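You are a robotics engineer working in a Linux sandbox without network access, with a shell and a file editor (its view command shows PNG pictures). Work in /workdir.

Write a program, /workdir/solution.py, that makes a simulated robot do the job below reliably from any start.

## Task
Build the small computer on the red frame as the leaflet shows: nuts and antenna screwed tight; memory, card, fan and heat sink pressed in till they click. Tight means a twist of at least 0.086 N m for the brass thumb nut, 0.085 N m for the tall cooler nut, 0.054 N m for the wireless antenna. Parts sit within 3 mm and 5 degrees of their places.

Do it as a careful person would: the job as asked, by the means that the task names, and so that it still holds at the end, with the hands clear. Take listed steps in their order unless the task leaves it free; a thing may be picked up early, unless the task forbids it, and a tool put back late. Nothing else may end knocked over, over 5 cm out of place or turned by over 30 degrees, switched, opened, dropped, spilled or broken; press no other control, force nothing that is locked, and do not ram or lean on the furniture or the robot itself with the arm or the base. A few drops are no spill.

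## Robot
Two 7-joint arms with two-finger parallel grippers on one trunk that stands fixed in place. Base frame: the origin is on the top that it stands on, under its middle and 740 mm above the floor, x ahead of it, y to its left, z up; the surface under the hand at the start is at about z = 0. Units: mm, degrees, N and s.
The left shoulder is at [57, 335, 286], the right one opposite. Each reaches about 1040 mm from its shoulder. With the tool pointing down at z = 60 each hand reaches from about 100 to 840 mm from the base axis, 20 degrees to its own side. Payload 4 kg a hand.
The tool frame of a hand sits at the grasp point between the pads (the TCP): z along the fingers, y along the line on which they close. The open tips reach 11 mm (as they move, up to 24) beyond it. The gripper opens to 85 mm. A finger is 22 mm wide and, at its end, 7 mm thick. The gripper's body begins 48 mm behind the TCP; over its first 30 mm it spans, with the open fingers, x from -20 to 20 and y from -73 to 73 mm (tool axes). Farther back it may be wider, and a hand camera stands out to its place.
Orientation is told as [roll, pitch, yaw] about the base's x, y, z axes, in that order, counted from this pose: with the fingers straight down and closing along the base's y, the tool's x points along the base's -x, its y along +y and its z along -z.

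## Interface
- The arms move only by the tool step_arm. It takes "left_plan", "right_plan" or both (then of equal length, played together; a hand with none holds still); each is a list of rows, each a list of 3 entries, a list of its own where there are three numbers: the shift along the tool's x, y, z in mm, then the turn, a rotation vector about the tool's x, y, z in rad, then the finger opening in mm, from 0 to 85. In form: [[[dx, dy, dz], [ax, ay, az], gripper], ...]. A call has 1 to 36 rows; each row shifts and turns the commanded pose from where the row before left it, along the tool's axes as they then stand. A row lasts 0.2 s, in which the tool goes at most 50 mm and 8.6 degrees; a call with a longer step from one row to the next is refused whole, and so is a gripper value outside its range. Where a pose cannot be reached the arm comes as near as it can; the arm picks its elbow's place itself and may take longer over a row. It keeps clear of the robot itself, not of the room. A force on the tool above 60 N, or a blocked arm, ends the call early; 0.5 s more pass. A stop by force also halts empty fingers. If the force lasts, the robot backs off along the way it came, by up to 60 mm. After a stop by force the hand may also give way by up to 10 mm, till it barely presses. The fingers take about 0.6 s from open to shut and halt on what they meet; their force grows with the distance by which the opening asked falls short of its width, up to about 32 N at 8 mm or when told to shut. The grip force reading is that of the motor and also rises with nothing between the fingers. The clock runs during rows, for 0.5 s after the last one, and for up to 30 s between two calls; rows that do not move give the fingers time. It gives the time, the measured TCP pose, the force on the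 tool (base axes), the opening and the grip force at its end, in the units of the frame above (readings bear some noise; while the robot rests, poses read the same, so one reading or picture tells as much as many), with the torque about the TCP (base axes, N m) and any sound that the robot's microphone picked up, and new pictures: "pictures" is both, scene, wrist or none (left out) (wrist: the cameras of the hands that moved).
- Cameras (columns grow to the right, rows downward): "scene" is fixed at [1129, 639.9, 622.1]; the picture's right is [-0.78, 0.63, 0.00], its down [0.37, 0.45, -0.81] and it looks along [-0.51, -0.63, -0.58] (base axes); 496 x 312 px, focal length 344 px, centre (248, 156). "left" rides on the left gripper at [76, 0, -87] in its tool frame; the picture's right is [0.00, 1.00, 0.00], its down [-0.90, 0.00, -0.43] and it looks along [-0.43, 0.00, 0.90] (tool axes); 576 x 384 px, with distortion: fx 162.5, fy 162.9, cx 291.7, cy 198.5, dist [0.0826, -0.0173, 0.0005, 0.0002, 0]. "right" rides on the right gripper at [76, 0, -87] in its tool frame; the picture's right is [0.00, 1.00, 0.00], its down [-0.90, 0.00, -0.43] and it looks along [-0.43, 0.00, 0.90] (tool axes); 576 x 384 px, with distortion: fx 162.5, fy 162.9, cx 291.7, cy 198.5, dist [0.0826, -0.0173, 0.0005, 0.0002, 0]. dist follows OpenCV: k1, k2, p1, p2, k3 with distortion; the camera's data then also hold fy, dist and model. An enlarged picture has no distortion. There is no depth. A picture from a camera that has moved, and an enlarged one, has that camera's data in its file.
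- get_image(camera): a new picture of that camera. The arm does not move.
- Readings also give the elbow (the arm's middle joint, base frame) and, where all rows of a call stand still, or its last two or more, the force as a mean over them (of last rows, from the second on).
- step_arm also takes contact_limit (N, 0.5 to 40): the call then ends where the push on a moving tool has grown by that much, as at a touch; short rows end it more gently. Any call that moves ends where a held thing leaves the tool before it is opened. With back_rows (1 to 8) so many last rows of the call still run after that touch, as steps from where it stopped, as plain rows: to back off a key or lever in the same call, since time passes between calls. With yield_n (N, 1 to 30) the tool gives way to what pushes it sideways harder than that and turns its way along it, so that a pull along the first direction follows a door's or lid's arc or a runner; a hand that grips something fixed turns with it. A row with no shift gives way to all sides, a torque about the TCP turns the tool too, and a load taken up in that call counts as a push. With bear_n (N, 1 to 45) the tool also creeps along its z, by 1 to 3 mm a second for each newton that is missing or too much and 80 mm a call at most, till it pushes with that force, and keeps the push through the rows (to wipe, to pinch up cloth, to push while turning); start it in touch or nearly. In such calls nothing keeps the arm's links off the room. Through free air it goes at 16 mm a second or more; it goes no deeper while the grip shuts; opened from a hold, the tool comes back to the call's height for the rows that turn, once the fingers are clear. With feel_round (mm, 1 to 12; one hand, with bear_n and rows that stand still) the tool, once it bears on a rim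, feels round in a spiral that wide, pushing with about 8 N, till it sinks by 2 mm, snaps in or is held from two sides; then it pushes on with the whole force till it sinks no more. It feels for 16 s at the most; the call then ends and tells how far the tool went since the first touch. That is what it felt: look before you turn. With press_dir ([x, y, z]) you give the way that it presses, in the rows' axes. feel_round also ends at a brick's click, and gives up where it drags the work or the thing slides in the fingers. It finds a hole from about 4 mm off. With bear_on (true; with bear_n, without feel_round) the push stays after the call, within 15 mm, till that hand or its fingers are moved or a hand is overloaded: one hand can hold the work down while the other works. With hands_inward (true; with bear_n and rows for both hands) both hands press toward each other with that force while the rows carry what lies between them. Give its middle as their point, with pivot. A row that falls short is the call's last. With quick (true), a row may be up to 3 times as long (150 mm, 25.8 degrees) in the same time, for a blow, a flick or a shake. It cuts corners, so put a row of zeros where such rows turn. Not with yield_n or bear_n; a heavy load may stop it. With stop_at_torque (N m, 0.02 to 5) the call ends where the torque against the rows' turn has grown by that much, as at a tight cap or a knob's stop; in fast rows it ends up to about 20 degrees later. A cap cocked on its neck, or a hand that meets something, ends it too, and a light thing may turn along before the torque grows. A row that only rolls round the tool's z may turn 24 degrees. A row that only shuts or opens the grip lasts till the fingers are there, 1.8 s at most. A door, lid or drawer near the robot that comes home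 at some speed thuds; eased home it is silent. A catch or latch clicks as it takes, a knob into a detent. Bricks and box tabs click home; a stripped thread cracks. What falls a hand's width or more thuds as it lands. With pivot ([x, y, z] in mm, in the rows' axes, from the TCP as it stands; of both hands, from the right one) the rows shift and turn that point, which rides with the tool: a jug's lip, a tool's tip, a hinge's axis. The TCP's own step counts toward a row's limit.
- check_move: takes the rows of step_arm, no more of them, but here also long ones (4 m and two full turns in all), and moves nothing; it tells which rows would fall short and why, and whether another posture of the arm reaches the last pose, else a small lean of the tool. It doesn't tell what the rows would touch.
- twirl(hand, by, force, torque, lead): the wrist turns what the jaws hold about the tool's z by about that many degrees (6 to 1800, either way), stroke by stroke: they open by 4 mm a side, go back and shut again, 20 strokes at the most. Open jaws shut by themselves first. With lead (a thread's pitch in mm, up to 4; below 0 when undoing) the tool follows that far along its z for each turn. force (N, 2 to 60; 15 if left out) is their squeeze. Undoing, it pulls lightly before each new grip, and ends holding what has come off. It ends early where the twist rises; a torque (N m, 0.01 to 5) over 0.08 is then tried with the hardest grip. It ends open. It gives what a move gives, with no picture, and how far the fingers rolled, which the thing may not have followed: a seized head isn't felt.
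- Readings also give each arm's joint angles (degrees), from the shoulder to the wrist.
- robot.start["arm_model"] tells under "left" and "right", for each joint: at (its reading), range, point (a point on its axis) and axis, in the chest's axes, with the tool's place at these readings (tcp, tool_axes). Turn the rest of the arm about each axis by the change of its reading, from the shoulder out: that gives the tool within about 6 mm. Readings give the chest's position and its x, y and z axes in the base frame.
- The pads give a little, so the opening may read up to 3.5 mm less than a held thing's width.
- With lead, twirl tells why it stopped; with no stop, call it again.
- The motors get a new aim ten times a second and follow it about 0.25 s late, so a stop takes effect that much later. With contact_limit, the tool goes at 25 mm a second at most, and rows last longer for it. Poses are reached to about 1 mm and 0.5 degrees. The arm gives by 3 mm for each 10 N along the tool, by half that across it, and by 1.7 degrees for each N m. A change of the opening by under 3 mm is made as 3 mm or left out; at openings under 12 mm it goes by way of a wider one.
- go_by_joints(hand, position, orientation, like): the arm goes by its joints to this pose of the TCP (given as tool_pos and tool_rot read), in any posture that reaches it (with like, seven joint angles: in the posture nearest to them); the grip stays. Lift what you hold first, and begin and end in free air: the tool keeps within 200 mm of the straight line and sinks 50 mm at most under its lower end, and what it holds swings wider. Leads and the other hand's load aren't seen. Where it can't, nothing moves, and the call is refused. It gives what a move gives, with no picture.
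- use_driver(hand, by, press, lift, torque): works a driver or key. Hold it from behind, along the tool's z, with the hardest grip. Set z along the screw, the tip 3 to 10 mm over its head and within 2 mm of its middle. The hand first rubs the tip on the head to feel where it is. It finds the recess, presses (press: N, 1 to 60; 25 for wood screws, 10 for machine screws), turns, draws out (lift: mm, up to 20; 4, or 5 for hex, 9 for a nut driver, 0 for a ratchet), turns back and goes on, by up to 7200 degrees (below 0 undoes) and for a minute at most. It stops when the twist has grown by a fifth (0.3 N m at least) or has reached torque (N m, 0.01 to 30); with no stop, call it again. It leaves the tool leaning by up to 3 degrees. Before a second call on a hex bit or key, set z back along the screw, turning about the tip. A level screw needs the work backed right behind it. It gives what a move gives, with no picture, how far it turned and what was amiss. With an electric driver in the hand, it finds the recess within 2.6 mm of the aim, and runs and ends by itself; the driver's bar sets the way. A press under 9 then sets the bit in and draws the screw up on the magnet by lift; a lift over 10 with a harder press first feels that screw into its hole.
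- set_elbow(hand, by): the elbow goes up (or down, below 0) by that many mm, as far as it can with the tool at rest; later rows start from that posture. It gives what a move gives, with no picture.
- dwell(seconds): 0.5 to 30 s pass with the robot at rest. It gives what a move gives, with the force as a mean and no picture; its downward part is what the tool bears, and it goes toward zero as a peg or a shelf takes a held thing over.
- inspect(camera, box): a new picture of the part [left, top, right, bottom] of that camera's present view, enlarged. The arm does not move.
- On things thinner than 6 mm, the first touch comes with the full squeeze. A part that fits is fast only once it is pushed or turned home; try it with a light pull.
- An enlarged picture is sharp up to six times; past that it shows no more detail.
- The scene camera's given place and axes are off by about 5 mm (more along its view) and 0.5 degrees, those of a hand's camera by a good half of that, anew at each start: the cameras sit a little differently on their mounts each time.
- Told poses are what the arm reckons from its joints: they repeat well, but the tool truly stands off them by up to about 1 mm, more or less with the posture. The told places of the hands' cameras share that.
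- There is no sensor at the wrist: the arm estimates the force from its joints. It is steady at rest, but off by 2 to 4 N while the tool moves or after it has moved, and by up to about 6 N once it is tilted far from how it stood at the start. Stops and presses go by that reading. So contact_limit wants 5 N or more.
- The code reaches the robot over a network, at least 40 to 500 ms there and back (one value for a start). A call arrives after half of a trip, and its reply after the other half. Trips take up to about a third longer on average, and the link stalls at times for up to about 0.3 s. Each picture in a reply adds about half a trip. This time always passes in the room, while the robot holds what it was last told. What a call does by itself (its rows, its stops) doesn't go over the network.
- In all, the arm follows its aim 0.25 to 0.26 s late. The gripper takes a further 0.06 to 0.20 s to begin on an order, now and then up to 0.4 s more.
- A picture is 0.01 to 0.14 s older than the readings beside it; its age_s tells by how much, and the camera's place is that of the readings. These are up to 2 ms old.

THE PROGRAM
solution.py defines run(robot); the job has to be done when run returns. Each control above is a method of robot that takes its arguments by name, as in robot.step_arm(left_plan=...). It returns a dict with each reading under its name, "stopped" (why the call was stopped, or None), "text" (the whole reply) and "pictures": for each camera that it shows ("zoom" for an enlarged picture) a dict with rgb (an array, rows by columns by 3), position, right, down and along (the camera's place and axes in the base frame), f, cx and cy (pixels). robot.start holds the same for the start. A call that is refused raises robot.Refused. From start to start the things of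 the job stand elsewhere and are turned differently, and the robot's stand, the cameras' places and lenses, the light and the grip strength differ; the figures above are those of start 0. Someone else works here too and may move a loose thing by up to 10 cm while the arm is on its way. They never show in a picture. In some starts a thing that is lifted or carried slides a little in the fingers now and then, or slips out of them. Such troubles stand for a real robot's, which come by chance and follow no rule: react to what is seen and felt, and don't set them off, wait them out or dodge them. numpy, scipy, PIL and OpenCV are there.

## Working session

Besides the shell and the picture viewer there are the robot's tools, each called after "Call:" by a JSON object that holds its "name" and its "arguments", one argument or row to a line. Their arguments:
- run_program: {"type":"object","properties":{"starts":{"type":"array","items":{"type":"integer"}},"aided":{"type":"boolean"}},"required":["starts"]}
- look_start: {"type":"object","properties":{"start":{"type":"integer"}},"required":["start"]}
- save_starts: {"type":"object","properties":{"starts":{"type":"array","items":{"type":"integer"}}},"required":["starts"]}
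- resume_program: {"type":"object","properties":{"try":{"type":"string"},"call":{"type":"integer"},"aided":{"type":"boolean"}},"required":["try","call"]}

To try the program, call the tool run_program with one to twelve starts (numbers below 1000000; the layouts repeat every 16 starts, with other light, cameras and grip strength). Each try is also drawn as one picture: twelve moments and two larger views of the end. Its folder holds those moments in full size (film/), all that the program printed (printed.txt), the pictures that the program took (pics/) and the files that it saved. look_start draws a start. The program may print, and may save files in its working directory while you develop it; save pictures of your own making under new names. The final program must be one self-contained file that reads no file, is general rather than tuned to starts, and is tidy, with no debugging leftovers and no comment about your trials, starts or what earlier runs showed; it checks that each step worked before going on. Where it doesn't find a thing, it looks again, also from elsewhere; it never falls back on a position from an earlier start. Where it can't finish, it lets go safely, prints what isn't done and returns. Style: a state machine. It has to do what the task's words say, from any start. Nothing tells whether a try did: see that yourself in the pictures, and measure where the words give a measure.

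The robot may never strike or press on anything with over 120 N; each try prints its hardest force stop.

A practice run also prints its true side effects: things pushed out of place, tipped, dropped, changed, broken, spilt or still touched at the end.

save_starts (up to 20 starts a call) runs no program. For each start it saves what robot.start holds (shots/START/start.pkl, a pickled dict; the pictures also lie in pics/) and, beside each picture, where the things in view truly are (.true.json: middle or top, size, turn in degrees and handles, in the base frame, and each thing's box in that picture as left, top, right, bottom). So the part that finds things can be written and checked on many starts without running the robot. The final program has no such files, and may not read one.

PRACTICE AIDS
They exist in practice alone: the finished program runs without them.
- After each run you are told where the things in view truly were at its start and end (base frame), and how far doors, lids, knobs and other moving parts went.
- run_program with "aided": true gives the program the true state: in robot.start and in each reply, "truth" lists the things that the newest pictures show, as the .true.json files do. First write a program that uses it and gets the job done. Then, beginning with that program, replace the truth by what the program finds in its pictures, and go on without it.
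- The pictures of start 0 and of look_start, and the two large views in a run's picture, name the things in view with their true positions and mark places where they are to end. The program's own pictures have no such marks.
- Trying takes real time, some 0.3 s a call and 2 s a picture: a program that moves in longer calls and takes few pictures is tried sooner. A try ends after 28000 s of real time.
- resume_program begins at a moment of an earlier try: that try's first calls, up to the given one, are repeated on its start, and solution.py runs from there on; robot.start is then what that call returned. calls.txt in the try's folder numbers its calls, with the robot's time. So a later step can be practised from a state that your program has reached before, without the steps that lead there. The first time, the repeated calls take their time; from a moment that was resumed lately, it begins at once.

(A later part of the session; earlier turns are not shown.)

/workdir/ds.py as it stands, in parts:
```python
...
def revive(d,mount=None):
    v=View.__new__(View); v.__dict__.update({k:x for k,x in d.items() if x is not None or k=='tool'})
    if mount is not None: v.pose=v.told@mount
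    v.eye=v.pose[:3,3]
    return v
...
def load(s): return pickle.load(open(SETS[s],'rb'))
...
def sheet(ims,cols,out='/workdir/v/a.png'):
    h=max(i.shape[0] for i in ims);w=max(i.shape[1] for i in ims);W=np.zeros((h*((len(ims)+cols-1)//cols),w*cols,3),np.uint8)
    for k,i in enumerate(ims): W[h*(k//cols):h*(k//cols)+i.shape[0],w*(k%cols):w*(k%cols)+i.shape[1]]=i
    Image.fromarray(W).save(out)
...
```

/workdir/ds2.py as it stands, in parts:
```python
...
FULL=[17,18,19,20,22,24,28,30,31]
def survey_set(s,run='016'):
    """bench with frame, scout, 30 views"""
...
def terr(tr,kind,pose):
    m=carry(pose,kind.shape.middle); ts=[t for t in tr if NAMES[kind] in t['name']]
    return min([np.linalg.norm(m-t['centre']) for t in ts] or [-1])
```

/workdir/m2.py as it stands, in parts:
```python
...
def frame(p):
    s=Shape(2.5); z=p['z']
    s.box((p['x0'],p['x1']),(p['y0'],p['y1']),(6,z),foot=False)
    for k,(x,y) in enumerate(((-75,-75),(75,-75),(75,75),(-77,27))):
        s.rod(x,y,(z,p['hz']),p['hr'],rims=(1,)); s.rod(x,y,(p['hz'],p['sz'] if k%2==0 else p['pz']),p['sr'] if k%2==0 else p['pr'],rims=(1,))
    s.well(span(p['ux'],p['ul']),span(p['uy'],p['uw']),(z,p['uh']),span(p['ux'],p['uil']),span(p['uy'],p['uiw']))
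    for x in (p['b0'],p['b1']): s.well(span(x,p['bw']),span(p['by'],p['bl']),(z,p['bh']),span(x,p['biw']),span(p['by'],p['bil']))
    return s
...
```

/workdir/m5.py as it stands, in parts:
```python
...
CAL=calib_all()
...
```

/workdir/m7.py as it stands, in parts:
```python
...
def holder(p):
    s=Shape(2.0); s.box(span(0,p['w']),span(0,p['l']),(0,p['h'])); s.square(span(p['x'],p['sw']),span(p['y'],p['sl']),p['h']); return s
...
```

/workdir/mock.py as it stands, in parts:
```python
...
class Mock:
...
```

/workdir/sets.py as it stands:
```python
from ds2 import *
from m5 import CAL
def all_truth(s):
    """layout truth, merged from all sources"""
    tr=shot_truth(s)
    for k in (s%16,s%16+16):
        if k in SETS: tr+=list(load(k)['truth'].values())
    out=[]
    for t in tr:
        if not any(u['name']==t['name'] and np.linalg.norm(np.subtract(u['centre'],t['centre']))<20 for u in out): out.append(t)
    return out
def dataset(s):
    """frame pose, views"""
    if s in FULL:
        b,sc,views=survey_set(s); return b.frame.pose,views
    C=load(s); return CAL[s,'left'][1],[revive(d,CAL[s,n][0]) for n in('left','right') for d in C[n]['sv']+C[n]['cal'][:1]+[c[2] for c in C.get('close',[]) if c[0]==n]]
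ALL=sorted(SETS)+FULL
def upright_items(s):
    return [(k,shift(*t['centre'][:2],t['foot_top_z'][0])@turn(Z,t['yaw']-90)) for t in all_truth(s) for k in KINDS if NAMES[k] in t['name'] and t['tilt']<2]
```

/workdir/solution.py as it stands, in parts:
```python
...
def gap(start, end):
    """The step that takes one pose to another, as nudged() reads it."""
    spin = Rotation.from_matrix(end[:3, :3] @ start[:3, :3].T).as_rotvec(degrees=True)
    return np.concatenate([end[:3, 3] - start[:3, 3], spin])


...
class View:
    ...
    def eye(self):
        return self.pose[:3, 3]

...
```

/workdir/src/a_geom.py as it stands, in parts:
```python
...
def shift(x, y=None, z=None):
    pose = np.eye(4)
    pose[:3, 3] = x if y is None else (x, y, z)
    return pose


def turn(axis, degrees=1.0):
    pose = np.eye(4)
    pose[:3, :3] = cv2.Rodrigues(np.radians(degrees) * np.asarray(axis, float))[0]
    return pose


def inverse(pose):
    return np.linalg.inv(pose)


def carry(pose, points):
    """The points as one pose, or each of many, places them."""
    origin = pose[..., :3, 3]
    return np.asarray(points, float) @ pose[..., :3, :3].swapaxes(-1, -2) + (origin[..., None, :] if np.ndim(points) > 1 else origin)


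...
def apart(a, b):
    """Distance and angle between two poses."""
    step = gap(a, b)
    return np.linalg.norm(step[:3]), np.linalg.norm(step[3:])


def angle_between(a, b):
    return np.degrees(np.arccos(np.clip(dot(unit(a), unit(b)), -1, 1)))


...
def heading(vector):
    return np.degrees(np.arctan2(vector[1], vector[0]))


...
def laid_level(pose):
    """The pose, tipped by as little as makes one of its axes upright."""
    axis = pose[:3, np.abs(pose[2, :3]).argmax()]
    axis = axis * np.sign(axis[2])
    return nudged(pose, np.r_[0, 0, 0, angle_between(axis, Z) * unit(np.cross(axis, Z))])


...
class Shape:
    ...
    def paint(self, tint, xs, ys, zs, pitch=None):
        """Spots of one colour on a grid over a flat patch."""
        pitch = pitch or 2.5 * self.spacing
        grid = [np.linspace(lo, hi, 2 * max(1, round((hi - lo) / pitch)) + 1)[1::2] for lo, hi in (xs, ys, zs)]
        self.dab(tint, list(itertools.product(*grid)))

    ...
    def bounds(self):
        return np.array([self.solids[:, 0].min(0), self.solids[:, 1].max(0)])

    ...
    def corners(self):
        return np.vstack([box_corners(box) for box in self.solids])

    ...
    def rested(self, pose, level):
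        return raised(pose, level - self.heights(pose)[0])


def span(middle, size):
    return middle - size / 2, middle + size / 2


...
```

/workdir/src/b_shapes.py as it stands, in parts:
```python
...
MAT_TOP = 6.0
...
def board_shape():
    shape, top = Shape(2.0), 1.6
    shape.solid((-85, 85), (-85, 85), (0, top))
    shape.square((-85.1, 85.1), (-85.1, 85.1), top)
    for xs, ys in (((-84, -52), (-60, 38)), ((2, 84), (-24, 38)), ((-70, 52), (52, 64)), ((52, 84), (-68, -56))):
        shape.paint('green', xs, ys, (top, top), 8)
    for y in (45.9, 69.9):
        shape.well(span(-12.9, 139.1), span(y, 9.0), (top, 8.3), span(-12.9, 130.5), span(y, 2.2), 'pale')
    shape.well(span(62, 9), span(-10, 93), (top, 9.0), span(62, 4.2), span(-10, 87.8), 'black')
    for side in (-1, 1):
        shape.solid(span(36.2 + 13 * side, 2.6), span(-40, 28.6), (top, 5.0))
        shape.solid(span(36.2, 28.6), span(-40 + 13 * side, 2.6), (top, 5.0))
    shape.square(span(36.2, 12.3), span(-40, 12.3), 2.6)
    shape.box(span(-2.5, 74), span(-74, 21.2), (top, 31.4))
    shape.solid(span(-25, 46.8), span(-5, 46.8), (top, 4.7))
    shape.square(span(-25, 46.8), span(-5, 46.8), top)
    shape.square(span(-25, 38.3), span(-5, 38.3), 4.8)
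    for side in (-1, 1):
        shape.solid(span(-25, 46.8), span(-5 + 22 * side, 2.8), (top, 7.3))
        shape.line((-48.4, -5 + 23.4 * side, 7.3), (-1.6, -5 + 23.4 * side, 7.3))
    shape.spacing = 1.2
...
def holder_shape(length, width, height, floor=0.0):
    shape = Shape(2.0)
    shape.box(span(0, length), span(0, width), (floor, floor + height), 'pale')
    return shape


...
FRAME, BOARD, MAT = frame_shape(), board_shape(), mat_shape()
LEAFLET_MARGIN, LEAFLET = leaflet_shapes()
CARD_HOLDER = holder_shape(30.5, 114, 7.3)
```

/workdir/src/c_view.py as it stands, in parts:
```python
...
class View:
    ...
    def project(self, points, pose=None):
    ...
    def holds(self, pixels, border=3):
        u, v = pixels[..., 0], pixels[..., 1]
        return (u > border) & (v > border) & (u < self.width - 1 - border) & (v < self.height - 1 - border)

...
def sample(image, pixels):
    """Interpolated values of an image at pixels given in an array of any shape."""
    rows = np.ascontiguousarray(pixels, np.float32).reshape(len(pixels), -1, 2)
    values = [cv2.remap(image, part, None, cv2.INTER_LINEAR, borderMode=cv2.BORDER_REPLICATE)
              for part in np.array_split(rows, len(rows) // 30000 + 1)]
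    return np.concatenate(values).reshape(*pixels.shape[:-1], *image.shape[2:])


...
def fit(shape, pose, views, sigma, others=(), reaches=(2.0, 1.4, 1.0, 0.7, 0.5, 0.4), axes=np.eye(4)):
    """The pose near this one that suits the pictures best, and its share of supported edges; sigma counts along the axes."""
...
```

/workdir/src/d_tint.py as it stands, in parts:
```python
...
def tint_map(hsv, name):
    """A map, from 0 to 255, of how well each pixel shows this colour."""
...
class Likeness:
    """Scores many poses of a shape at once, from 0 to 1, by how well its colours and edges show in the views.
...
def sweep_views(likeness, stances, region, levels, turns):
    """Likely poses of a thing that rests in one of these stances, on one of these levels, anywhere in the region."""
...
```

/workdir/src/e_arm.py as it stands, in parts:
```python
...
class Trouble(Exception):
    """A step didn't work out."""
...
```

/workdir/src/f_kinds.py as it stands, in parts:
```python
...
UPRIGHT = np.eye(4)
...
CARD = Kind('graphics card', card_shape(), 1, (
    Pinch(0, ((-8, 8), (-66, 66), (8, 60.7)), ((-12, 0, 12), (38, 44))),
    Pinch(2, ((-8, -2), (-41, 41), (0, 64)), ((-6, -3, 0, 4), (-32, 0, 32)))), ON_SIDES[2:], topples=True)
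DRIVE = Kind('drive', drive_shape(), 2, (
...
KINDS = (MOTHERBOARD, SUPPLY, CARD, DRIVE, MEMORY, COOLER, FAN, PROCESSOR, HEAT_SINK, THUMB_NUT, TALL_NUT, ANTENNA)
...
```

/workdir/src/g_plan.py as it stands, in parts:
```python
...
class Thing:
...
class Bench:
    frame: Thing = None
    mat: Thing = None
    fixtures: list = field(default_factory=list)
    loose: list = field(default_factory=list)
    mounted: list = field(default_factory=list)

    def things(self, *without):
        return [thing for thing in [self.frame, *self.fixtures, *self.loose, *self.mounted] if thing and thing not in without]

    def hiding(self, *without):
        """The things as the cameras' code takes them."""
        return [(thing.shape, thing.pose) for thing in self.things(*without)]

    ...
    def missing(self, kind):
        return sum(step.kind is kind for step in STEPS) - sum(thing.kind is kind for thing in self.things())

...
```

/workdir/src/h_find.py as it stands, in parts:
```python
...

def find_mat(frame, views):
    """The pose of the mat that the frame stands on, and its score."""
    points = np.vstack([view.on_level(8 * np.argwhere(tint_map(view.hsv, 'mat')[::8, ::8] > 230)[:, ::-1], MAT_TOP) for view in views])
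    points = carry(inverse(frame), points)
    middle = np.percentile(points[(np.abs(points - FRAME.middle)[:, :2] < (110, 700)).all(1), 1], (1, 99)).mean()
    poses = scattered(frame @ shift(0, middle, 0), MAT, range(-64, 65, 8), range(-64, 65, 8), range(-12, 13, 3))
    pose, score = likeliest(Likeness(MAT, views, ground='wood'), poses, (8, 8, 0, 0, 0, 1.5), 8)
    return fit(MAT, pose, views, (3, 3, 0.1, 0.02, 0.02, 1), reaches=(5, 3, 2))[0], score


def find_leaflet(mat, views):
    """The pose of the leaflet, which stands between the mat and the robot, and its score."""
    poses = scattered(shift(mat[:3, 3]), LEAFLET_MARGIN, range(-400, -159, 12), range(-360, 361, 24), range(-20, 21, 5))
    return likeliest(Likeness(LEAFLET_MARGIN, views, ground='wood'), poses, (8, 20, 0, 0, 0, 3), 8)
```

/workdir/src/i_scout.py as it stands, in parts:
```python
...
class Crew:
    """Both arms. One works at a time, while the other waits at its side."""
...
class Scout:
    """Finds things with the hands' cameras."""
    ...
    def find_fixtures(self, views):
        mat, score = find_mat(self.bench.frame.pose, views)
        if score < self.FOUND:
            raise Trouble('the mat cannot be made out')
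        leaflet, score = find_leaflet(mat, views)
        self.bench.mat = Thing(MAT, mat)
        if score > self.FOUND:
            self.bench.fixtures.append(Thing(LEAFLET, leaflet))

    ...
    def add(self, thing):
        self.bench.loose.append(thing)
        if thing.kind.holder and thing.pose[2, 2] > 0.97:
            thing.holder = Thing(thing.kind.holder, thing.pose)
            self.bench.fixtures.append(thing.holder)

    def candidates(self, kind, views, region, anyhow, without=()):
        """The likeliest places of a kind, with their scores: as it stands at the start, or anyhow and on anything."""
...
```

```bash
cd /workdir && df -h . | tail -1 && python3 - <<'EOF'
import re
def sub(f,a,b):
    s=open(f).read(); assert s.count(a)==1,(f,a,s.count(a)); open(f,'w').write(s.replace(a,b))
s=open('src/h_find.py').read()
i=s.index('def find_mat'); j=s.index('def find_leaflet')
s=s[:i]+'''def ground_maps(pose, views, pitch):
    """A grid on the table round the pose, with maps of how well the views show mat at its points, and wood."""
    grid = carry(pose, np.stack(np.broadcast_arrays(*np.ogrid[-320:321:pitch, -640:641:pitch], MAT_TOP / 2), -1))
    shown, seen = np.zeros((2, *grid.shape[:2])), 0.1
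    for view in views:
        pixels = view.project(grid)
        weight = view.holds(pixels) * (view.eye[2] / np.linalg.norm(grid - view.eye, axis=-1)) ** 6
        shown += [weight * sample(tint_map(view.hsv, name), pixels) / 255 for name in ('mat', 'wood')]
        seen += weight
    return grid, shown / seen


def find_mat(frame, views):
    """The pose of the mat that the frame stands on, and the share of it that shows."""
    found, cells = [], tuple(np.ptp(MAT.bounds, axis=0)[1::-1].astype(int) // 8)
    for yaw in range(-12, 13, 2):
        pose = shift(carry(frame, FRAME.middle * (1, 1, 0))) @ turn(Z, heading(frame[:3, 0]) + yaw)
        grid, (mat, wood) = ground_maps(pose, views, 8)
        shares = cv2.blur(mat - wood, cells, borderType=cv2.BORDER_CONSTANT)
        pose[:2, 3] = grid.reshape(-1, 3)[shares.argmax(), :2]
        found.append((shares.max(), pose))
    share, pose = max(found, key=lambda item: item[0])
    return fit(MAT, pose, views, (6, 6, 0.1, 0.02, 0.02, 1), reaches=(12, 9, 6, 4, 3, 2))[0], share


def find_clearings(mat, views):
    """Points on the bare mat and on the bare table beside it, and how far the ground is bare round each."""
    grid, maps = ground_maps(mat, views, 4)
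    beyond = (np.abs(carry(inverse(mat), grid)) - MAT.bounds[1])[..., :2].max(-1)
    room = sum(4 * cv2.distanceTransform(np.uint8(bare), cv2.DIST_L2, 5)
               for bare in ((maps[0] > 0.3) & (beyond < 0), (maps[1] > 0.3) & (beyond > 0)))
    grid[..., 2] = MAT_TOP * (beyond < 0)
    chosen = ((room > 12) & (beyond < 90))[::3, ::3]
    return grid[::3, ::3][chosen], room[::3, ::3][chosen]


'''+s[j:]
open('src/h_find.py','w').write(s)
sub('src/i_scout.py','''        mat, score = find_mat(self.bench.frame.pose, views)
        if score < self.FOUND:
            raise Trouble('the mat cannot be made out')
        leaflet, score = find_leaflet(mat, views)
        self.bench.mat = Thing(MAT, mat)
''','''        mat, share = find_mat(self.bench.frame.pose, views)
        if share < 0.1:
            raise Trouble('the mat cannot be made out')
        leaflet, score = find_leaflet(mat, views)
        self.bench.mat, self.bench.clearings = Thing(MAT, mat), find_clearings(mat, views)
''')
sub('src/g_plan.py','''    mat: Thing = None
''','''    mat: Thing = None
    clearings: tuple = ()
''')
s=open('src/b_shapes.py').read()
sub('src/b_shapes.py','''    for side in (-1, 1):
        shape.paint('mat', span(156 * side, 2), ys, (MAT_TOP, MAT_TOP))
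        shape.paint('mat', xs, span(416 * side, 2), (MAT_TOP, MAT_TOP))
''','')
sub('src/b_shapes.py',"CARD_HOLDER = holder_shape(30.5, 114, 7.3)\n","")
sub('src/f_kinds.py',"ON_SIDES[2:], topples=True)","ON_SIDES[2:], holder=holder_shape(30.5, 114, 7.3), topples=True)")
EOF
cat > t13.py <<'EOF'
from sets import *
ims=[]
for s in FULL:
    b,sc,views=survey_set(s); t=time.process_time(); vs=views[2::3]; m,sh=find_mat(b.frame.pose,vs); pts,room=find_clearings(m,vs)
    print(s,gap(b.frame.pose,m)[[0,1,5]].round(1),'%.2f'%sh,len(pts),(room>25).sum(),(room>45).sum(),(room>75).sum(),'%.1fs'%(time.process_time()-t))
    g,mp=ground_maps(m,vs,4); im=np.uint8(np.dstack([mp[1],mp[0]*.5,mp[0]])*255)
    for p,r in zip(carry(inverse(m),pts),room):
        if r>20: im[int((p[0]+320)/4+.5),int((p[1]+640)/4+.5)]=255
    ims.append(im)
sheet(ims,3)
EOF
OMP_NUM_THREADS=1 python3 t13.py
```

```text
/dev/vda        252G  2.5G   79G   3% /
17 [-20.5  50.6   0.3] 0.48 1779 1175 591 115 0.4s
18 [-20.   49.9   0.2] 0.48 1679 1051 492 99 0.5s
19 [-20.3  49.8  -0. ] 0.50 1632 1008 434 33 0.5s
20 [-19.5  50.3  -0.1] 0.49 1652 1040 470 99 0.5s
22 [-19.1  50.3   0.2] 0.48 1706 1078 485 103 0.5s
24 [-18.9  50.1   0. ] 0.47 1812 1132 552 127 0.6s
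28 [-20.3  49.9  -0. ] 0.41 1588 998 494 121 0.7s
30 [-19.5  50.    0.1] 0.49 1641 1027 493 92 0.6s
31 [-19.8  49.8  -0.1] 0.50 1617 985 431 96 0.6s
```

View /workdir/v/a.png

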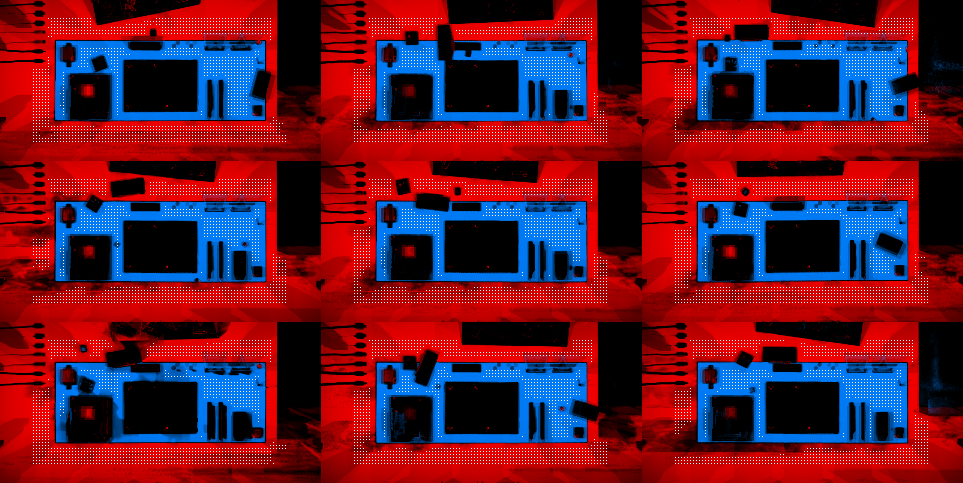

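```bash
cd /workdir && cat > ed.py <<'EOF'
def sub(f,a,b):
    f='/workdir/src/'+f if not f.startswith('/') else f
    s=open(f).read(); assert s.count(a)==1,(f,a,s.count(a)); open(f,'w').write(s.replace(a,b))
def between(f,a,b,new):
    f='/workdir/src/'+f if not f.startswith('/') else f
    s=open(f).read(); assert s.count(a)==1,(a,s.count(a)); i=s.index(a); j=s.index(b,i+1) if b else len(s); open(f,'w').write(s[:i]+new+s[j:])
EOF
python3 - <<'EOF'
from ed import *
between('h_find.py','def find_clearings','def find_leaflet','''def find_clearings(mat, views):
    """Points on the bare mat and on the table on the robot's side of it, and how far the ground is bare round each."""
    grid, maps = ground_maps(mat, views, 4)
    x, y, _ = np.moveaxis(carry(inverse(mat), grid), -1, 0)
    on_mat, before = ((np.abs(y) < MAT.bounds[1, 1]) & side for side in (np.abs(x) < MAT.bounds[1, 0], x < MAT.bounds[0, 0]))
    room = sum(4 * cv2.distanceTransform(np.uint8(where & (shows > 0.3)), cv2.DIST_L2, 5) for where, shows in zip((on_mat, before), maps))
    grid[..., 2] = MAT_TOP * on_mat
    chosen = ((room > 12) & (x > MAT.bounds[0, 0] - 90))[::3, ::3]
    return grid[::3, ::3][chosen], room[::3, ::3][chosen]


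''')
EOF
cat > t14.py <<'EOF'
from sets import *
out={}
for s in ALL:
    tr=all_truth(s); t1=time.process_time()
    if s in FULL:
        b,sc,views=survey_set(s); sc.find_fixtures(views[2::3]); vs=[v for k,v in enumerate(views) if k%3<2]; del views
    else:
        if s%16 in [k%16 for k in FULL]: continue
        m=Mock(s); b=Bench(); sc=Scout(m,Crew(m,b),b); b.frame=Thing(FRAME,CAL[s,'left'][1]); C=load(s); vs=[revive(d,CAL[s,n][0]) for n in('left','right') for d in C[n]['sv']]; sc.find_fixtures(vs)
    region=np.transpose([b.mat.corners.min(0) - (110, 30, 0), b.mat.corners.max(0) + 30])[:2]
    P,S=sweep_views(Likeness(CARD.holder,vs,b.hiding()),(UPRIGHT,),region,(MAT_TOP,),2)
    line='%d holder %s %s'%(s,S[:4:2],gap(b.frame.pose,P[0])[[0,1,2,5]].round())
    if np.linalg.norm(gap(b.frame.pose,P[0])[:2]-(-155,-10))<6: b.fixtures.append(Thing(CARD.holder,P[0]))
    for kind in KINDS:
        for p,c in sc.candidates(kind,vs,region,False):
            if b.missing(kind) and 0<=terr(tr,kind,p)<9: sc.add(Thing(kind.shape,p,kind))
        for t in tr:
            if b.missing(kind) and NAMES[kind] in t['name'] and all(np.linalg.norm(x.middle-t['centre'])>12 for x in b.loose):
                p=turn(Z,t['yaw']-90)@turn(Y,t['tilt']); sc.add(Thing(kind.shape,shift(np.array(t['centre'])-carry(p,kind.shape.middle))@p,kind)); line+=' +'+kind.name
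    for t in b.loose:
        if apart(t.pose,laid_level(t.pose))[1]<(4 if t.shape.radius>30 else 14):
            m=t.middle; t.pose=laid_level(t.pose); t.pose=shift(m-t.middle)@t.pose
        tt=min((x for x in tr if NAMES[t.kind] in x['name']),key=lambda x:np.linalg.norm(t.middle-x['centre']))
        t.pose=t.shape.rested(t.pose,tt['foot_top_z'][0])
        if t.holder: t.holder.pose=t.pose
        if t.pose[2,2]<.99: line+=' | %s %.0f/%.0f z%.0f'%(t.kind.name,angle_between(t.pose[:3,2],Z),tt['tilt'],tt['foot_top_z'][0])
    print(line,[k.name for k in KINDS if b.missing(k)],flush=True)
    out[s%16]=dict(frame=b.frame.pose,mat=b.mat.pose,clearings=b.clearings,fix=[(t.shape is LEAFLET,t.pose) for t in b.fixtures if all(t is not x.holder for x in b.loose)],loose=[(t.kind.name,t.pose) for t in b.loose])
pickle.dump(out,open('v/benches.pkl','wb'))
EOF
OMP_NUM_THREADS=1 python3 t14.py > v/t14.txt 2>&1 &
sleep 1; cat x3.py | head -120
```

```text
def run(robot):
    import re
    arms={n:Arm(robot,n) for n in('left','right')}
    L,R=arms['left'],arms['right']
    T={}
    def truth(show=None):
        r=robot.get_image(camera='scene'); T.clear()
        for t in r['truth'] if isinstance(r['truth'],list) else r['truth']['things']: T.setdefault(t['name'],[]).append(t)
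        for k in T:
            if show and show in k: print('  T',k,[(t['centre'],t['yaw'],t['tilt']) for t in T[k]])
    def extra(a):
        return ' | '.join(l for l in a.said.split('\n') if not re.match(r'(left|right)_|chest|time|(left|right) joints',l)).replace('stopped in ','').replace('it sank and bears again, or is held from two sides','SANK').replace('tool went since the first touch','').replace('the force on the tool changed by as much as was asked','contact').split('; the commanded')[0]
    def say(a,w): print(w,a.pose[:3,3].round(1),'F',a.force,'Qz',a.torque[2],'w',a.opening,extra(a))
    def pose_of(name,i=0):
        t=[t for k in T if name in k for t in T[k]][i]
        return shift(*t['centre'][:2],t['foot_top_z'][0])@turn(Z,t['yaw']-90)
    truth()
    for n,a in arms.items():
        g=a.facing([450,a.side*400,320],90)
        like=[-a.side*heading(g[:3,3]-a.shoulder),10,0,90,0,80,90]
        a.note(robot.go_by_joints(hand=n,position=g[:3,3].tolist(),orientation=Rotation.from_matrix(g[:3,:3]@DOWNWARD[:3,:3]).as_euler('xyz',degrees=True).tolist(),like=like)); a.resync()
    F=shift(585,-65,0); B=F@shift(0,0,24)
    def over(a,g,z=190):
        z=max(z,g[2,3]+100)
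        if a.aim[2,3]<z-1: a.go(a.drawn_in(at_height(a.aim,z)))
        a.go(*a.sweep(a.aim,a.drawn_in(at_height(g,z))))
    def pick(a,P,grip,width,margin=14):
        g=P@grip; a.asked=width+margin; over(a,g); a.go(raised(g,30)); a.move(g,step=10,contact_limit=10,rest=2)
        a.move(a.aim,opening=0,rest=5); say(a,'shut'); a.go(raised(g,20),step=8); a.go(a.drawn_in(at_height(g,max(190,g[2,3]+110))))
    def lower(a,g,h=22):
        over(a,g); a.go(raised(g,h),rest=2); a.go(raised(g,h),step=5,rest=3); a.look_at([g[:3,3]-Z*10],45)
        a.move(raised(g,-4),step=3,contact_limit=7); say(a,'touch %.1f'%(a.pose[2,3]-g[2,3]))
    def press(a,g,n,feel=None,rows=10):
        a.play(a.rest_rows(rows),bear_n=n,**({'feel_round':feel} if feel else {})); a.resync(); say(a,'press%d %.1f'%(n,a.pose[2,3]-g[2,3]))
    def release(a,w):
        a.move(a.aim,opening=w,rest=4); a.go(raised(a.aim,40),step=15); a.look_at([a.pose[:3,3]-Z*50],45)
    def grip_at(x,y,ztip,width,yaw): return shift(x,y,ztip+tip_reach(width))@turn(Z,yaw)@DOWNWARD
    def park(a): 
        over(a,a.facing([450,a.side*400,190],90),190); a.go(a.facing([450,a.side*400,320],90))
    def screw(a,S,torque,lead):
        for k in range(5):
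            r=robot.twirl(hand=a.name,by=1800,force=15,torque=torque,lead=lead); a.note(r); a.resync(); say(a,'twirl %.1f t%.0f'%(a.pose[2,3]-S[2,3],r['time']))
            if r['stopped'] or 'twist' in a.said: break
        a.asked=a.opening
    def which(name,f):
        ts=[t for k in T if name in k for t in T[k]]; return int(np.argmax([f(t['centre']) for t in ts]))
    def job(a,name,sel,tip,width,yaw,seat,forces=(),thread=None,sym=False,h=22,feel=3,margin=12):
        print('==',name); truth(); P=pose_of(name,which(name,sel))
        if sym: P=shift(P[:3,3])@turn(Z,(heading(P[:3,0])+sym/2)%sym-sym/2 if sym>1 else 0)
        g=grip_at(*tip,width,yaw); S=seat@g
        try:
            pick(a,P,g,width,margin); lower(a,S,h); truth(name)
            if feel: press(a,S,8,feel)
            for n in forces: press(a,S,n)
            if thread: screw(a,S,*thread)
            release(a,width+margin); truth(name); park(a)
        except Trouble as e: print('TROUBLE',e); a.move(a.aim,opening=width+margin,rest=4); a.move(raised(a.aim,100))
    import pickle
    me=0
    p=pose_of('mother'); F=shift(p[0,3]-40,p[1,3]+230,0); B=F@shift(0,0,24); print(me,F[:3,3])
    off=(round(F[0,3]-685),round(F[1,3]+65))
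    def board():
        nonlocal B,F
        g=grip_at(-2.5,-74,11,21,180); pick(R,pose_of('mother'),g,21,12); lower(R,B@g)
        if R.pose[2,3]-(B@g)[2,3]>2: press(R,B@g,8,3)
        release(R,35); park(R); truth('mother'); p=pose_of('mother'); B=shift(p[0,3],p[1,3],24); F=raised(B,-24)
    def now(): return float(re.search(r'time: ([0-9.]+)',L.said).group(1)),float(re.search(r'time: ([0-9.]+)',R.said).group(1))
    def strokes(a,centre,lo,hi,width,name,torque,quick=False,spin=24,pitch=0.7,n=30):
        base=a.aim; ang=0; total=0; z=0
        def at(t,z): return shift(centre)@turn(Z,-t)@shift(0,0,-z)@shift(-centre)@base
        def rows(poses):
            out=[];here=a.aim
            for g in poses:
                st=gap(here,g); ax=here[:3,:3].T; out.append([(ax@st[:3]).tolist(),np.radians(ax@st[3:]).tolist(),a.asked]); here=g
            return out
        def arc(t0,t1,z0,z1,spin):
            k=int(np.ceil(abs(t1-t0)/spin)); return [at(t0+(t1-t0)*(i+1)/k,z0+(z1-z0)*(i+1)/k) for i in range(k)]
        q={'quick':True} if quick else {}
        tight=0
        for k in range(n):
            a.asked=0; dz=(hi-ang)/360*pitch
            ps=arc(ang,hi,z,z+dz,spin if not tight else 4 ); ps=ps[:30]
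            st=a.play(rows(ps),stop_at_torque=torque,**(q if not tight else {}))
            if st:
                a.resync(); got=wrapped(heading(base[:3,1])-heading(a.pose[:3,1])-(ang+hi)/2)+(ang+hi)/2; total+=got-ang; tight+=1
                say(a,'stroke %d turned %.0f total %.0f t%.0f'%(k,got-ang,total,max(now()))); ang=got; truth(name)
                if tight==4: return
            else:
                a.aim=ps[-1]; total+=hi-ang; ang=hi if not tight else ang+(hi-ang)/np.ceil((hi-ang)/4)*len(ps)
                if k<3 or k%4==0 or tight: say(a,'stroke %d total %.0f t%.0f'%(k,total,max(now())))
                if k<2 or tight: truth(name)
            z+=dz
            a.asked=width+8; ps=arc(ang,lo,z,z,spin); r=a.rest_rows(1)+rows(ps)+a.rest_rows(1); a.asked=0; a.play(r+a.rest_rows(1),**q); a.aim=ps[-1]; ang=lo
    def nut(a,name,sel,tip,width,yaw,seat,lean,lo,hi,torque,**k):
        truth(); P=pose_of(name,which(name,sel)); g=shift(0,0,tip+5)@turn(Z,yaw)@turn(Y,-lean)@shift(0,0,tip_reach(width)-5)@DOWNWARD
        P=shift(P[:3,3]); S=seat@g; pick(a,P,g,width,12)
        a.go(*a.sweep(a.aim,raised(S,70))); a.go(raised(S,22),rest=2); a.go(raised(S,22),step=5,rest=3)
        a.move(raised(S,-4),step=3,contact_limit=6); say(a,'touch %.1f'%(a.pose[2,3]-S[2,3]))
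        a.play(a.rest_rows(10),bear_n=8,feel_round=3,press_dir=(a.pose[:3,:3].T@-Z).tolist()); a.resync(); say(a,'feel %.1f'%(a.pose[2,3]-S[2,3])); truth(name)
        strokes(a,carry(a.pose@inverse(g),[0,0,0]),lo,hi,width,name,torque,**k)
        if not lean: screw(a,S,torque,0.7)
        a.move(a.aim,opening=width+10,rest=3); a.go(raised(a.aim,40)); truth(name)
    if off==(-100,0):
        for w in (0,12,25,40,55,70,85):
            g=shift(560,-440+w/4,40)@turn(Z,180)@DOWNWARD
            if not w: over(R,g)
            R.go(g,opening=w,rest=4); R.move(raised(g,-35),step=1.5,contact_limit=5); z1=R.pose[2,3]; R.play(R.rest_rows(8),bear_n=6); R.resync(); print(w,R.opening,'tip %.1f %.1f'%(z1-6,R.pose[2,3]-6),R.force,'model %.1f'%tip_reach(R.opening))
        R.go(raised(R.aim,100)); board()
        truth('proc'); P=pose_of('proc'); g=P@grip_at(0,0,1.8,35,90); L.asked=52; over(L,g); L.go(raised(g,30),rest=2); L.look_at([P[:3,3]],40); say(L,'over')
        L.move(g,step=5,contact_limit=8,rest=2); say(L,'down'); L.look_at([P[:3,3]],40); L.move(L.aim,opening=0,rest=5); say(L,'shut'); L.look_at([P[:3,3]],40)
        L.go(raised(g,20),step=8); truth('proc'); S=B@shift(-25,-5,4.8)@inverse(P)@g; lower(L,S); truth('proc'); L.look_at([S[:3,3]-20*Z],30); release(L,46); truth('proc'); park(L)
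        job(R,'cooler block',lambda c:0,(0,0,8),54,180,B@shift(-25,-5,10.8))
    elif off==(0,0):
        board(); nut(L,'thumb',lambda c:c[1],5,15,180-25,B@shift(75,75,1.6),16,-45,45,0.11,quick=True,n=34)
    elif off==(-50,-50):
        board(); job(R,'sink',lambda c:0,(0,0,6),22,-90,B@shift(36.2,-40,2.6),(12,16,20),sym=180,feel=0)
        job(R,'card',lambda c:0,(0,0,42),16,-90,B@shift(67,-10,2),(12,16,20,24),feel=0)
    elif off==(-100,-50):
```

```bash
cd /workdir && cat v/t14.txt; grep -n "roll_rows\|def strokes" -A6 x4.py | head -60; cat runs/013_start7/printed.txt runs/015_start4/printed.txt 2>/dev/null | grep -i "feel\|press8\|twirl\|slid\|left the" | cut -c1-330 | head -24
```

```text
0 holder [0.58 0.55] [-152.  360.   13.  177.] | memory module 12/0 z6 []
5 holder [0.73 0.6 ] [-156.  -10.    9.    0.] | memory module 12/0 z6 | fan 9/10 z0 | brass thumb nut 90/90 z-3 | tall cooler nut 23/0 z6 []
10 holder [0.52 0.48] [-155.  370.    6.    0.] | memory module 11/0 z6 | heat sink 15/0 z0 []
11 holder [0.77 0.64] [-155.  -11.    6.  179.] | graphics card 79/70 z-2 | memory module 9/0 z6 []
13 holder [0.58 0.54] [ 153. -133.   16.    3.] +memory module | brass thumb nut 90/90 z-3 []
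16 holder [0.56 0.51] [ 73. 377.  10.  90.] | memory module 11/0 z6 []
17 holder [0.65 0.56] [ -8. 435.  15.  75.] | memory module 10/0 z6 []
18 holder [0.74 0.62] [-154.   -2.    6.  180.] +brass thumb nut | graphics card 90/90 z6 | memory module 10/0 z6 | memory module 10/0 z6 | fan 12/12 z0 | brass thumb nut 90/90 z-3 []
19 holder [0.8  0.67] [-157.  -10.    4.    1.] | graphics card 90/90 z0 | memory module 8/0 z6 | heat sink 28/33 z0 []
20 holder [0.81 0.68] [-156.  -11.    5. -180.] | graphics card 90/90 z0 | memory module 9/0 z6 []
22 holder [0.83 0.69] [-155.  -10.    5.   -0.] | graphics card 90/90 z6 | memory module 10/0 z6 | heat sink 27/0 z0 | brass thumb nut 90/90 z-3 | brass thumb nut 81/90 z-3 []
24 holder [0.56 0.55] [-24. 412.  15. 156.] +brass thumb nut +tall cooler nut | memory module 10/0 z6 | brass thumb nut 21/90 z-3 []
28 holder [0.7  0.63] [-155.   -9.    8.  179.] +graphics card | graphics card 97/97 z0 | memory module 8/0 z6 | memory module 11/0 z6 | brass thumb nut 90/0 z0 []
30 holder [0.8  0.69] [-155.  -10.    5.    1.] | graphics card 90/90 z6 | memory module 8/0 z6 | memory module 8/0 z6 []
31 holder [0.8  0.67] [-156.  -10.    3.  180.] | graphics card 96/97 z0 | memory module 10/0 z6 | memory module 8/0 z6 | fan 10/9 z0 | brass thumb nut 32/90 z-3 []
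press8 -0.8 [ 580.  -138.7   59.5] F [ 2.5 -4.   9.1] Q [-0.16  0.47 -0.4 ] w 22.3 the right tool went since the first touch: [-3.1, 0.0, -0.9]
press8 3.9 [ 507.8 -139.7   60. ] F [-2.2  1.3 -0.4] Q [-0.23 -0.04 -0.01] w 14.9 the left tool went since the first touch: [-1.1, 0.8, -0.4] | stopped in row 10 (left hand): it sank and bears again, or is held from two sides
twirl 3.6 t146 [ 507.7 -139.3   59.7] F [-0.2  0.6  0. ] Q [-0.13  0.01 -0.08] w 23.3 fingers rolled: 900.0 | strokes: 6
twirl 2.8 t216 [ 507.9 -139.2   58.9] F [ 0.  -0.6 -0.5] Q [ 0.08 -0.13 -0.08] w 22.1 fingers rolled: 900.0 | strokes: 6
twirl 2.9 t266 [ 507.9 -139.5   59. ] F [-1.2 -0.1 -1.3] Q [ 0.06 -0.24 -0.01] w 22.1 fingers rolled: 413.0 | strokes: 5 | stopped: the twist at the wrist rose to the torque asked for
press8 3.4 [657.9   9.5  59.5] F [-0.7 -0.9  1.1] Q [ 0.09 -0.14  0.03] w 14.9 the left tool went since the first touch: [-3.5, -0.8, -5.1] | stopped in row 10 (left hand): it sank and bears again, or is held from two sides
twirl 2.0 t366 [658.6   9.5  58.1] F [ 0.4 -0.6 -1.8] Q [ 0.17  0.1  -0.01] w 23.3 fingers rolled: 920.0 | strokes: 6
twirl 0.5 t436 [659.1   9.5  56.6] F [-1.4  1.6 -0.8] Q [-0.14 -0.32 -0.08] w 22.1 fingers rolled: 900.0 | strokes: 6
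twirl -0.2 t475 [659.4  10.1  55.9] F [0.2 0.4 0.2] Q [ 0.04 -0.04  0.06] w 22.1 fingers rolled: 336.0 | strokes: 4 | stopped: the twist at the wrist rose to the torque asked for
TROUBLE the left arm did not arrive (stopped in row 3 (left hand): the held thing left the tool; the commanded pose is now the measured one)
press8 0.2 [557.6 -70.1  64.1] F [-0.2 -2.  -1.5] Q [ 0.18 -0.09 -0.09] w 54.0 the right tool went since the first touch: [-3.1, 0.0, -15.8] | stopped in row 10 (right hand): it sank and bears again, or is held from two sides
press8 3.1 [519.1 -69.8  91.4] F [ 0.7 -0.9  0.8] Q [ 0.1   0.16 -0.14] w 13.9 the right tool went since the first touch: [-0.3, -0.2, -0.3] | stopped in row 10 (right hand): it sank and bears again, or is held from two sides
twirl 2.1 t647 [518.2 -69.4  90.4] F [ 0.2 -1.1 -1.8] Q [ 0.11  0.1  -0.11] w 21.6 fingers rolled: 890.0 | strokes: 6
twirl 0.3 t717 [518.7 -69.6  88.6] F [ 1.5 -2.1 -0.8] Q [ 0.26  0.31 -0.15] w 21.6 fingers rolled: 900.0 | strokes: 6
twirl -1.9 t792 [518.3 -69.6  86.4] F [-2.2 -0.5  0.1] Q [-0.03 -0.22 -0.12] w 21.6 fingers rolled: 759.0 | strokes: 7 | stopped: the twist at the wrist rose to the torque asked for
press8 3.7 [598.4 -70.2  92. ] F [-0.5  0.5  0.7] Q [-0.01 -0.14 -0.03] w 13.9 the right tool went since the first touch: [-0.5, -0.3, -0.3] | stopped in row 10 (right hand): it sank and bears again, or is held from two sides
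twirl 3.6 t892 [598.7 -69.8  91.9] F [-1.4 -2.6 -1.1] Q [ 0.32 -0.21 -0.15] w 21.6 fingers rolled: 880.0 | strokes: 6
twirl 1.4 t962 [598.6 -69.9  89.7] F [ 0.1 -2.6 -0.8] Q [ 0.22  0.04 -0.18] w 21.6 fingers rolled: 900.0 | strokes: 6
twirl -1.5 t1037 [598.4 -70.2  86.8] F [-1.2 -0.8 -0.4] Q [ 0.01 -0.2  -0.03] w 21.6 fingers rolled: 759.0 | strokes: 7 | stopped: the twist at the wrist rose to the torque asked for
press8 0.1 [558.7 -69.6  85.5] F [-3.  -5.6  9.6] Q [0.16 0.18 0.04] w 49.9 the right tool went since the first touch: [-0.6, 0.5, 0.0]
press8 2.5 [569.2 -17.3  74. ] F [-2.5 -1.7  8.1] Q [-0.17 -0.44  0.37] w 7.2 the left tool went since the first touch: [-0.8, 2.2, -2.1]
press8 2.6 [571.4   5.1  74.1] F [-4.5 -9.4  7.8] Q [-0.41 -0.21  0.22] w 7.2 the left tool went since the first touch: [0.2, 0.5, -2.9]
press8 4.0 [ 553.  -136.6  100.9] F [-0.3  2.1  1.1] Q [-0.1 -0.1  0.1] w 12.0 the left tool went since the first touch: [-2.0, 3.2, -4.1] | stopped in row 10 (left hand): it sank and bears again, or is held from two sides
twirl 1.2 t1325 [ 553.7 -137.1   98.1] F [-0.5 -0.4  1.1] Q [-0.03 -0.06 -0.03] w 19.2 fingers rolled: 890.0 | strokes: 6
```

```bash
cd /workdir && sed -n 120,140p x3.py | cut -c1-260; grep -n "roll\|stroke" x4.py | cut -c1-330; grep -h "stroke\|twirl\|Refus" runs/015_start*/printed.txt | cut -c1-200 | head -40
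```

```text
    elif off==(-100,-50):
        board(); nut(L,'thumb',lambda c:c[1],5,15,145,B@shift(-75,-75,1.6),0,-140,140,0.11,n=14)
        nut(L,'antenna',lambda c:c[1],16,12,145,B@shift(-30.3,-74.6,31.4),0,-140,140,0.075,n=9,pitch=1.25)
97:        for w,roll in ((85,0),(85,90),(20,90),(20,0),(20,-90),(20,-50)):
98:            g=shift(p)@turn(Z,heading(eye)+180+roll)@DOWNWARD; L.asked=w; L.go(*L.sweep(L.aim,g),rest=3)
103:        for w,roll in ((20,0),(20,90),(85,0),(85,90)):
104:            gl=axes_pose([520,130,330],X*-1,(0,-1,-.3)); gr=shift(520,-50,235)@turn(Z,180-roll)@DOWNWARD
```

```bash
cd /workdir && sed -n 60,125p x4.py | cut -c1-300; ls runs/015_start0 runs/015_start4 runs/015_start9; grep -h "stroke\|twirl\|Refus" runs/014_start*/printed.txt | cut -c1-170 | head -24
```

```text
    import pickle
    me=0
    p=pose_of('mother'); F=shift(p[0,3]-40,p[1,3]+230,0); B=F@shift(0,0,24); print(me,F[:3,3])
    off=(round(F[0,3]-685),round(F[1,3]+65))
    def board():
        nonlocal B,F
        g=grip_at(-2.5,-74,11,21,180); pick(R,pose_of('mother'),g,21,12); lower(R,B@g)
        if R.pose[2,3]-(B@g)[2,3]>2: press(R,B@g,8,3)
        release(R,35); park(R); truth('mother'); p=pose_of('mother'); B=shift(p[0,3],p[1,3],24); F=raised(B,-24)
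    def now(): return float(re.search(r'time: ([0-9.]+)',L.said).group(1)),float(re.search(r'time: ([0-9.]+)',R.said).group(1))
    def fast(a,width,total,grip,name):
        done=0;k=0
        while done<total:
            j=a.joints[6]; fwd=min(j+160,total-done,312); a.asked=grip; n=int(np.ceil(fwd/24))
            rows=a.rest_rows(1)+[[[0,0,fwd/n/360*0.7],[0,0,np.radians(fwd/n)],a.asked]]*n+a.rest_rows(1); done+=fwd
            back=min(160-(j-fwd),312); n=int(np.ceil(back/24)); a.asked=width+8
            rows+=a.rest_rows(1)+[[[0,0,0],[0,0,-np.radians(back/n)],a.asked]]*n+a.rest_rows(1)
            a.play(rows); a.resync(); say(a,'fast %d t%.0f j%.0f'%(done,max(now()),a.joints[6]))
            if k in(0,1,4): truth(name)
            k+=1
    def nut(a,name,sel,tip,width,yaw,seat,lean,total,torques,grip=0):
        truth(); P=pose_of(name,which(name,sel)); g=shift(0,0,tip+5)@turn(Z,yaw)@turn(Y,lean)@shift(0,0,tip_reach(width)-5)@DOWNWARD
        P=shift(P[:3,3]); S=seat@g; pick(a,P,g,width,12); print('stretch',a.stretch(S))
        a.go(*a.sweep(a.aim,a.drawn_in(raised(S,70)))); a.go(raised(S,16),rest=2); a.go(raised(S,16),step=5,rest=3)
        a.move(raised(S,-4),step=3,contact_limit=7); say(a,'touch %.1f'%(a.pose[2,3]-S[2,3]))
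        if a.pose[2,3]-S[2,3]>6: a.play(a.rest_rows(10),bear_n=8,feel_round=3,press_dir=(a.pose[:3,:3].T@-Z).tolist()); a.resync(); say(a,'feel %.1f'%(a.pose[2,3]-S[2,3]))
        truth(name); print(a.joints)
        fast(a,width,total,grip,name); truth(name)
        for t in torques: screw(a,S,t,0.7); truth(name)
        a.move(a.aim,opening=width+10,rest=3); a.go(raised(a.aim,15)); a.look_at([seat[:3,3]],25); a.go(a.drawn_in(raised(a.aim,50))); truth(name)
    if off==(-100,0):
        board(); nut(L,'thumb',lambda c:c[0],5,15,145,B@shift(-75,-75,1.6),0,1850,(0.11,0.6),grip=13)
    elif off==(0,0):
        board(); nut(L,'thumb',lambda c:-c[0],7.5,15,180-25,B@shift(75,75,1.6),9,1850,(0.11,0.11),grip=13)
    elif off==(-50,-50):
        cam=View(robot.start['pictures']['scene']); out=[]
        p=np.array([690,230,240.]); eye=cam.eye-p
        for w,roll in ((85,0),(85,90),(20,90),(20,0),(20,-90),(20,-50)):
            g=shift(p)@turn(Z,heading(eye)+180+roll)@DOWNWARD; L.asked=w; L.go(*L.sweep(L.aim,g),rest=3)
            px=cam.project(carry(L.pose,[[0,0,-75]]))[0]
            for half in (95,):
                r=robot.inspect(camera='scene',box=[int(v) for v in(px[0]-half,max(px[1]-half*.63,0),px[0]+half,max(px[1]-half*.63,0)+half*1.26)]); out.append((r['pictures']['zoom'],L.pose,L.opening))
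        L.go(*L.sweep(L.aim,L.facing([450,400,320],90)))
        for w,roll in ((20,0),(20,90),(85,0),(85,90)):
            gl=axes_pose([520,130,330],X*-1,(0,-1,-.3)); gr=shift(520,-50,235)@turn(Z,180-roll)@DOWNWARD
            L.asked=85; R.asked=w
            L.go(*L.sweep(L.aim,L.facing([520,130,330],125))); L.go(gl); R.go(*R.sweep(R.aim,gr),rest=3); print(L.joints,R.joints)
            out.append((robot.get_image(camera='left')['pictures']['left'],R.pose,R.opening))
            out.append((robot.inspect(camera='left',box=[130,20,450,300])['pictures']['zoom'],R.pose,R.opening))
        pickle.dump(out,open('H.pkl','wb'))
runs/015_start0:
film
film.png
pics
solution.py

runs/015_start4:
film
film.png
pics
solution.py

runs/015_start9:
H.pkl
calls.txt
film
film.png
pics
printed.txt
solution.py
stroke 0 turned 113 total 113 t65 [ 509.2 -190.    59.7] F [-0.6 -0.5 -1.1] Qz 0.1 w 14.7 row 6 (left hand): the torque grew by the amount asked
stroke 1 total 393 t79 [ 508.5 -190.1   59.6] F [-0.7 -0.3 -1.2] Qz -0.19 w 14.1 
stroke 2 turned 17 total 410 t85 [ 508.9 -189.9   59.4] F [-0.2  1.2 -0.9] Qz 0.01 w 14.7 row 6 (left hand): the torque grew by the amount asked
stroke 3 turned 6 total 416 t88 [ 508.8 -190.    58.7] F [-1.4  0.  -0.3] Qz -0.03 w 14.1 row 3 (left hand): the torque grew by the amount asked
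stroke 4 turned 6 total 422 t92 [ 509.1 -189.9   57.5] F [-1.2  1.5  0.3] Qz 0.14 w 14.4 row 3 (left hand): the torque grew by the amount asked
twirl 0.4 t155 [ 508.4 -189.9   56.5] F [ 0.   0.4 -0.2] Qz -0.06 w 21.9 fingers rolled: 1020.0 | strokes: 6
twirl -0.6 t234 [ 509.2 -190.1   55.5] F [-0.3 -0.1 -0.1] Qz -0.01 w 21.9 fingers rolled: 896.0 | strokes: 7 | stopped: the twist at the wrist rose to the torque asked fo
```

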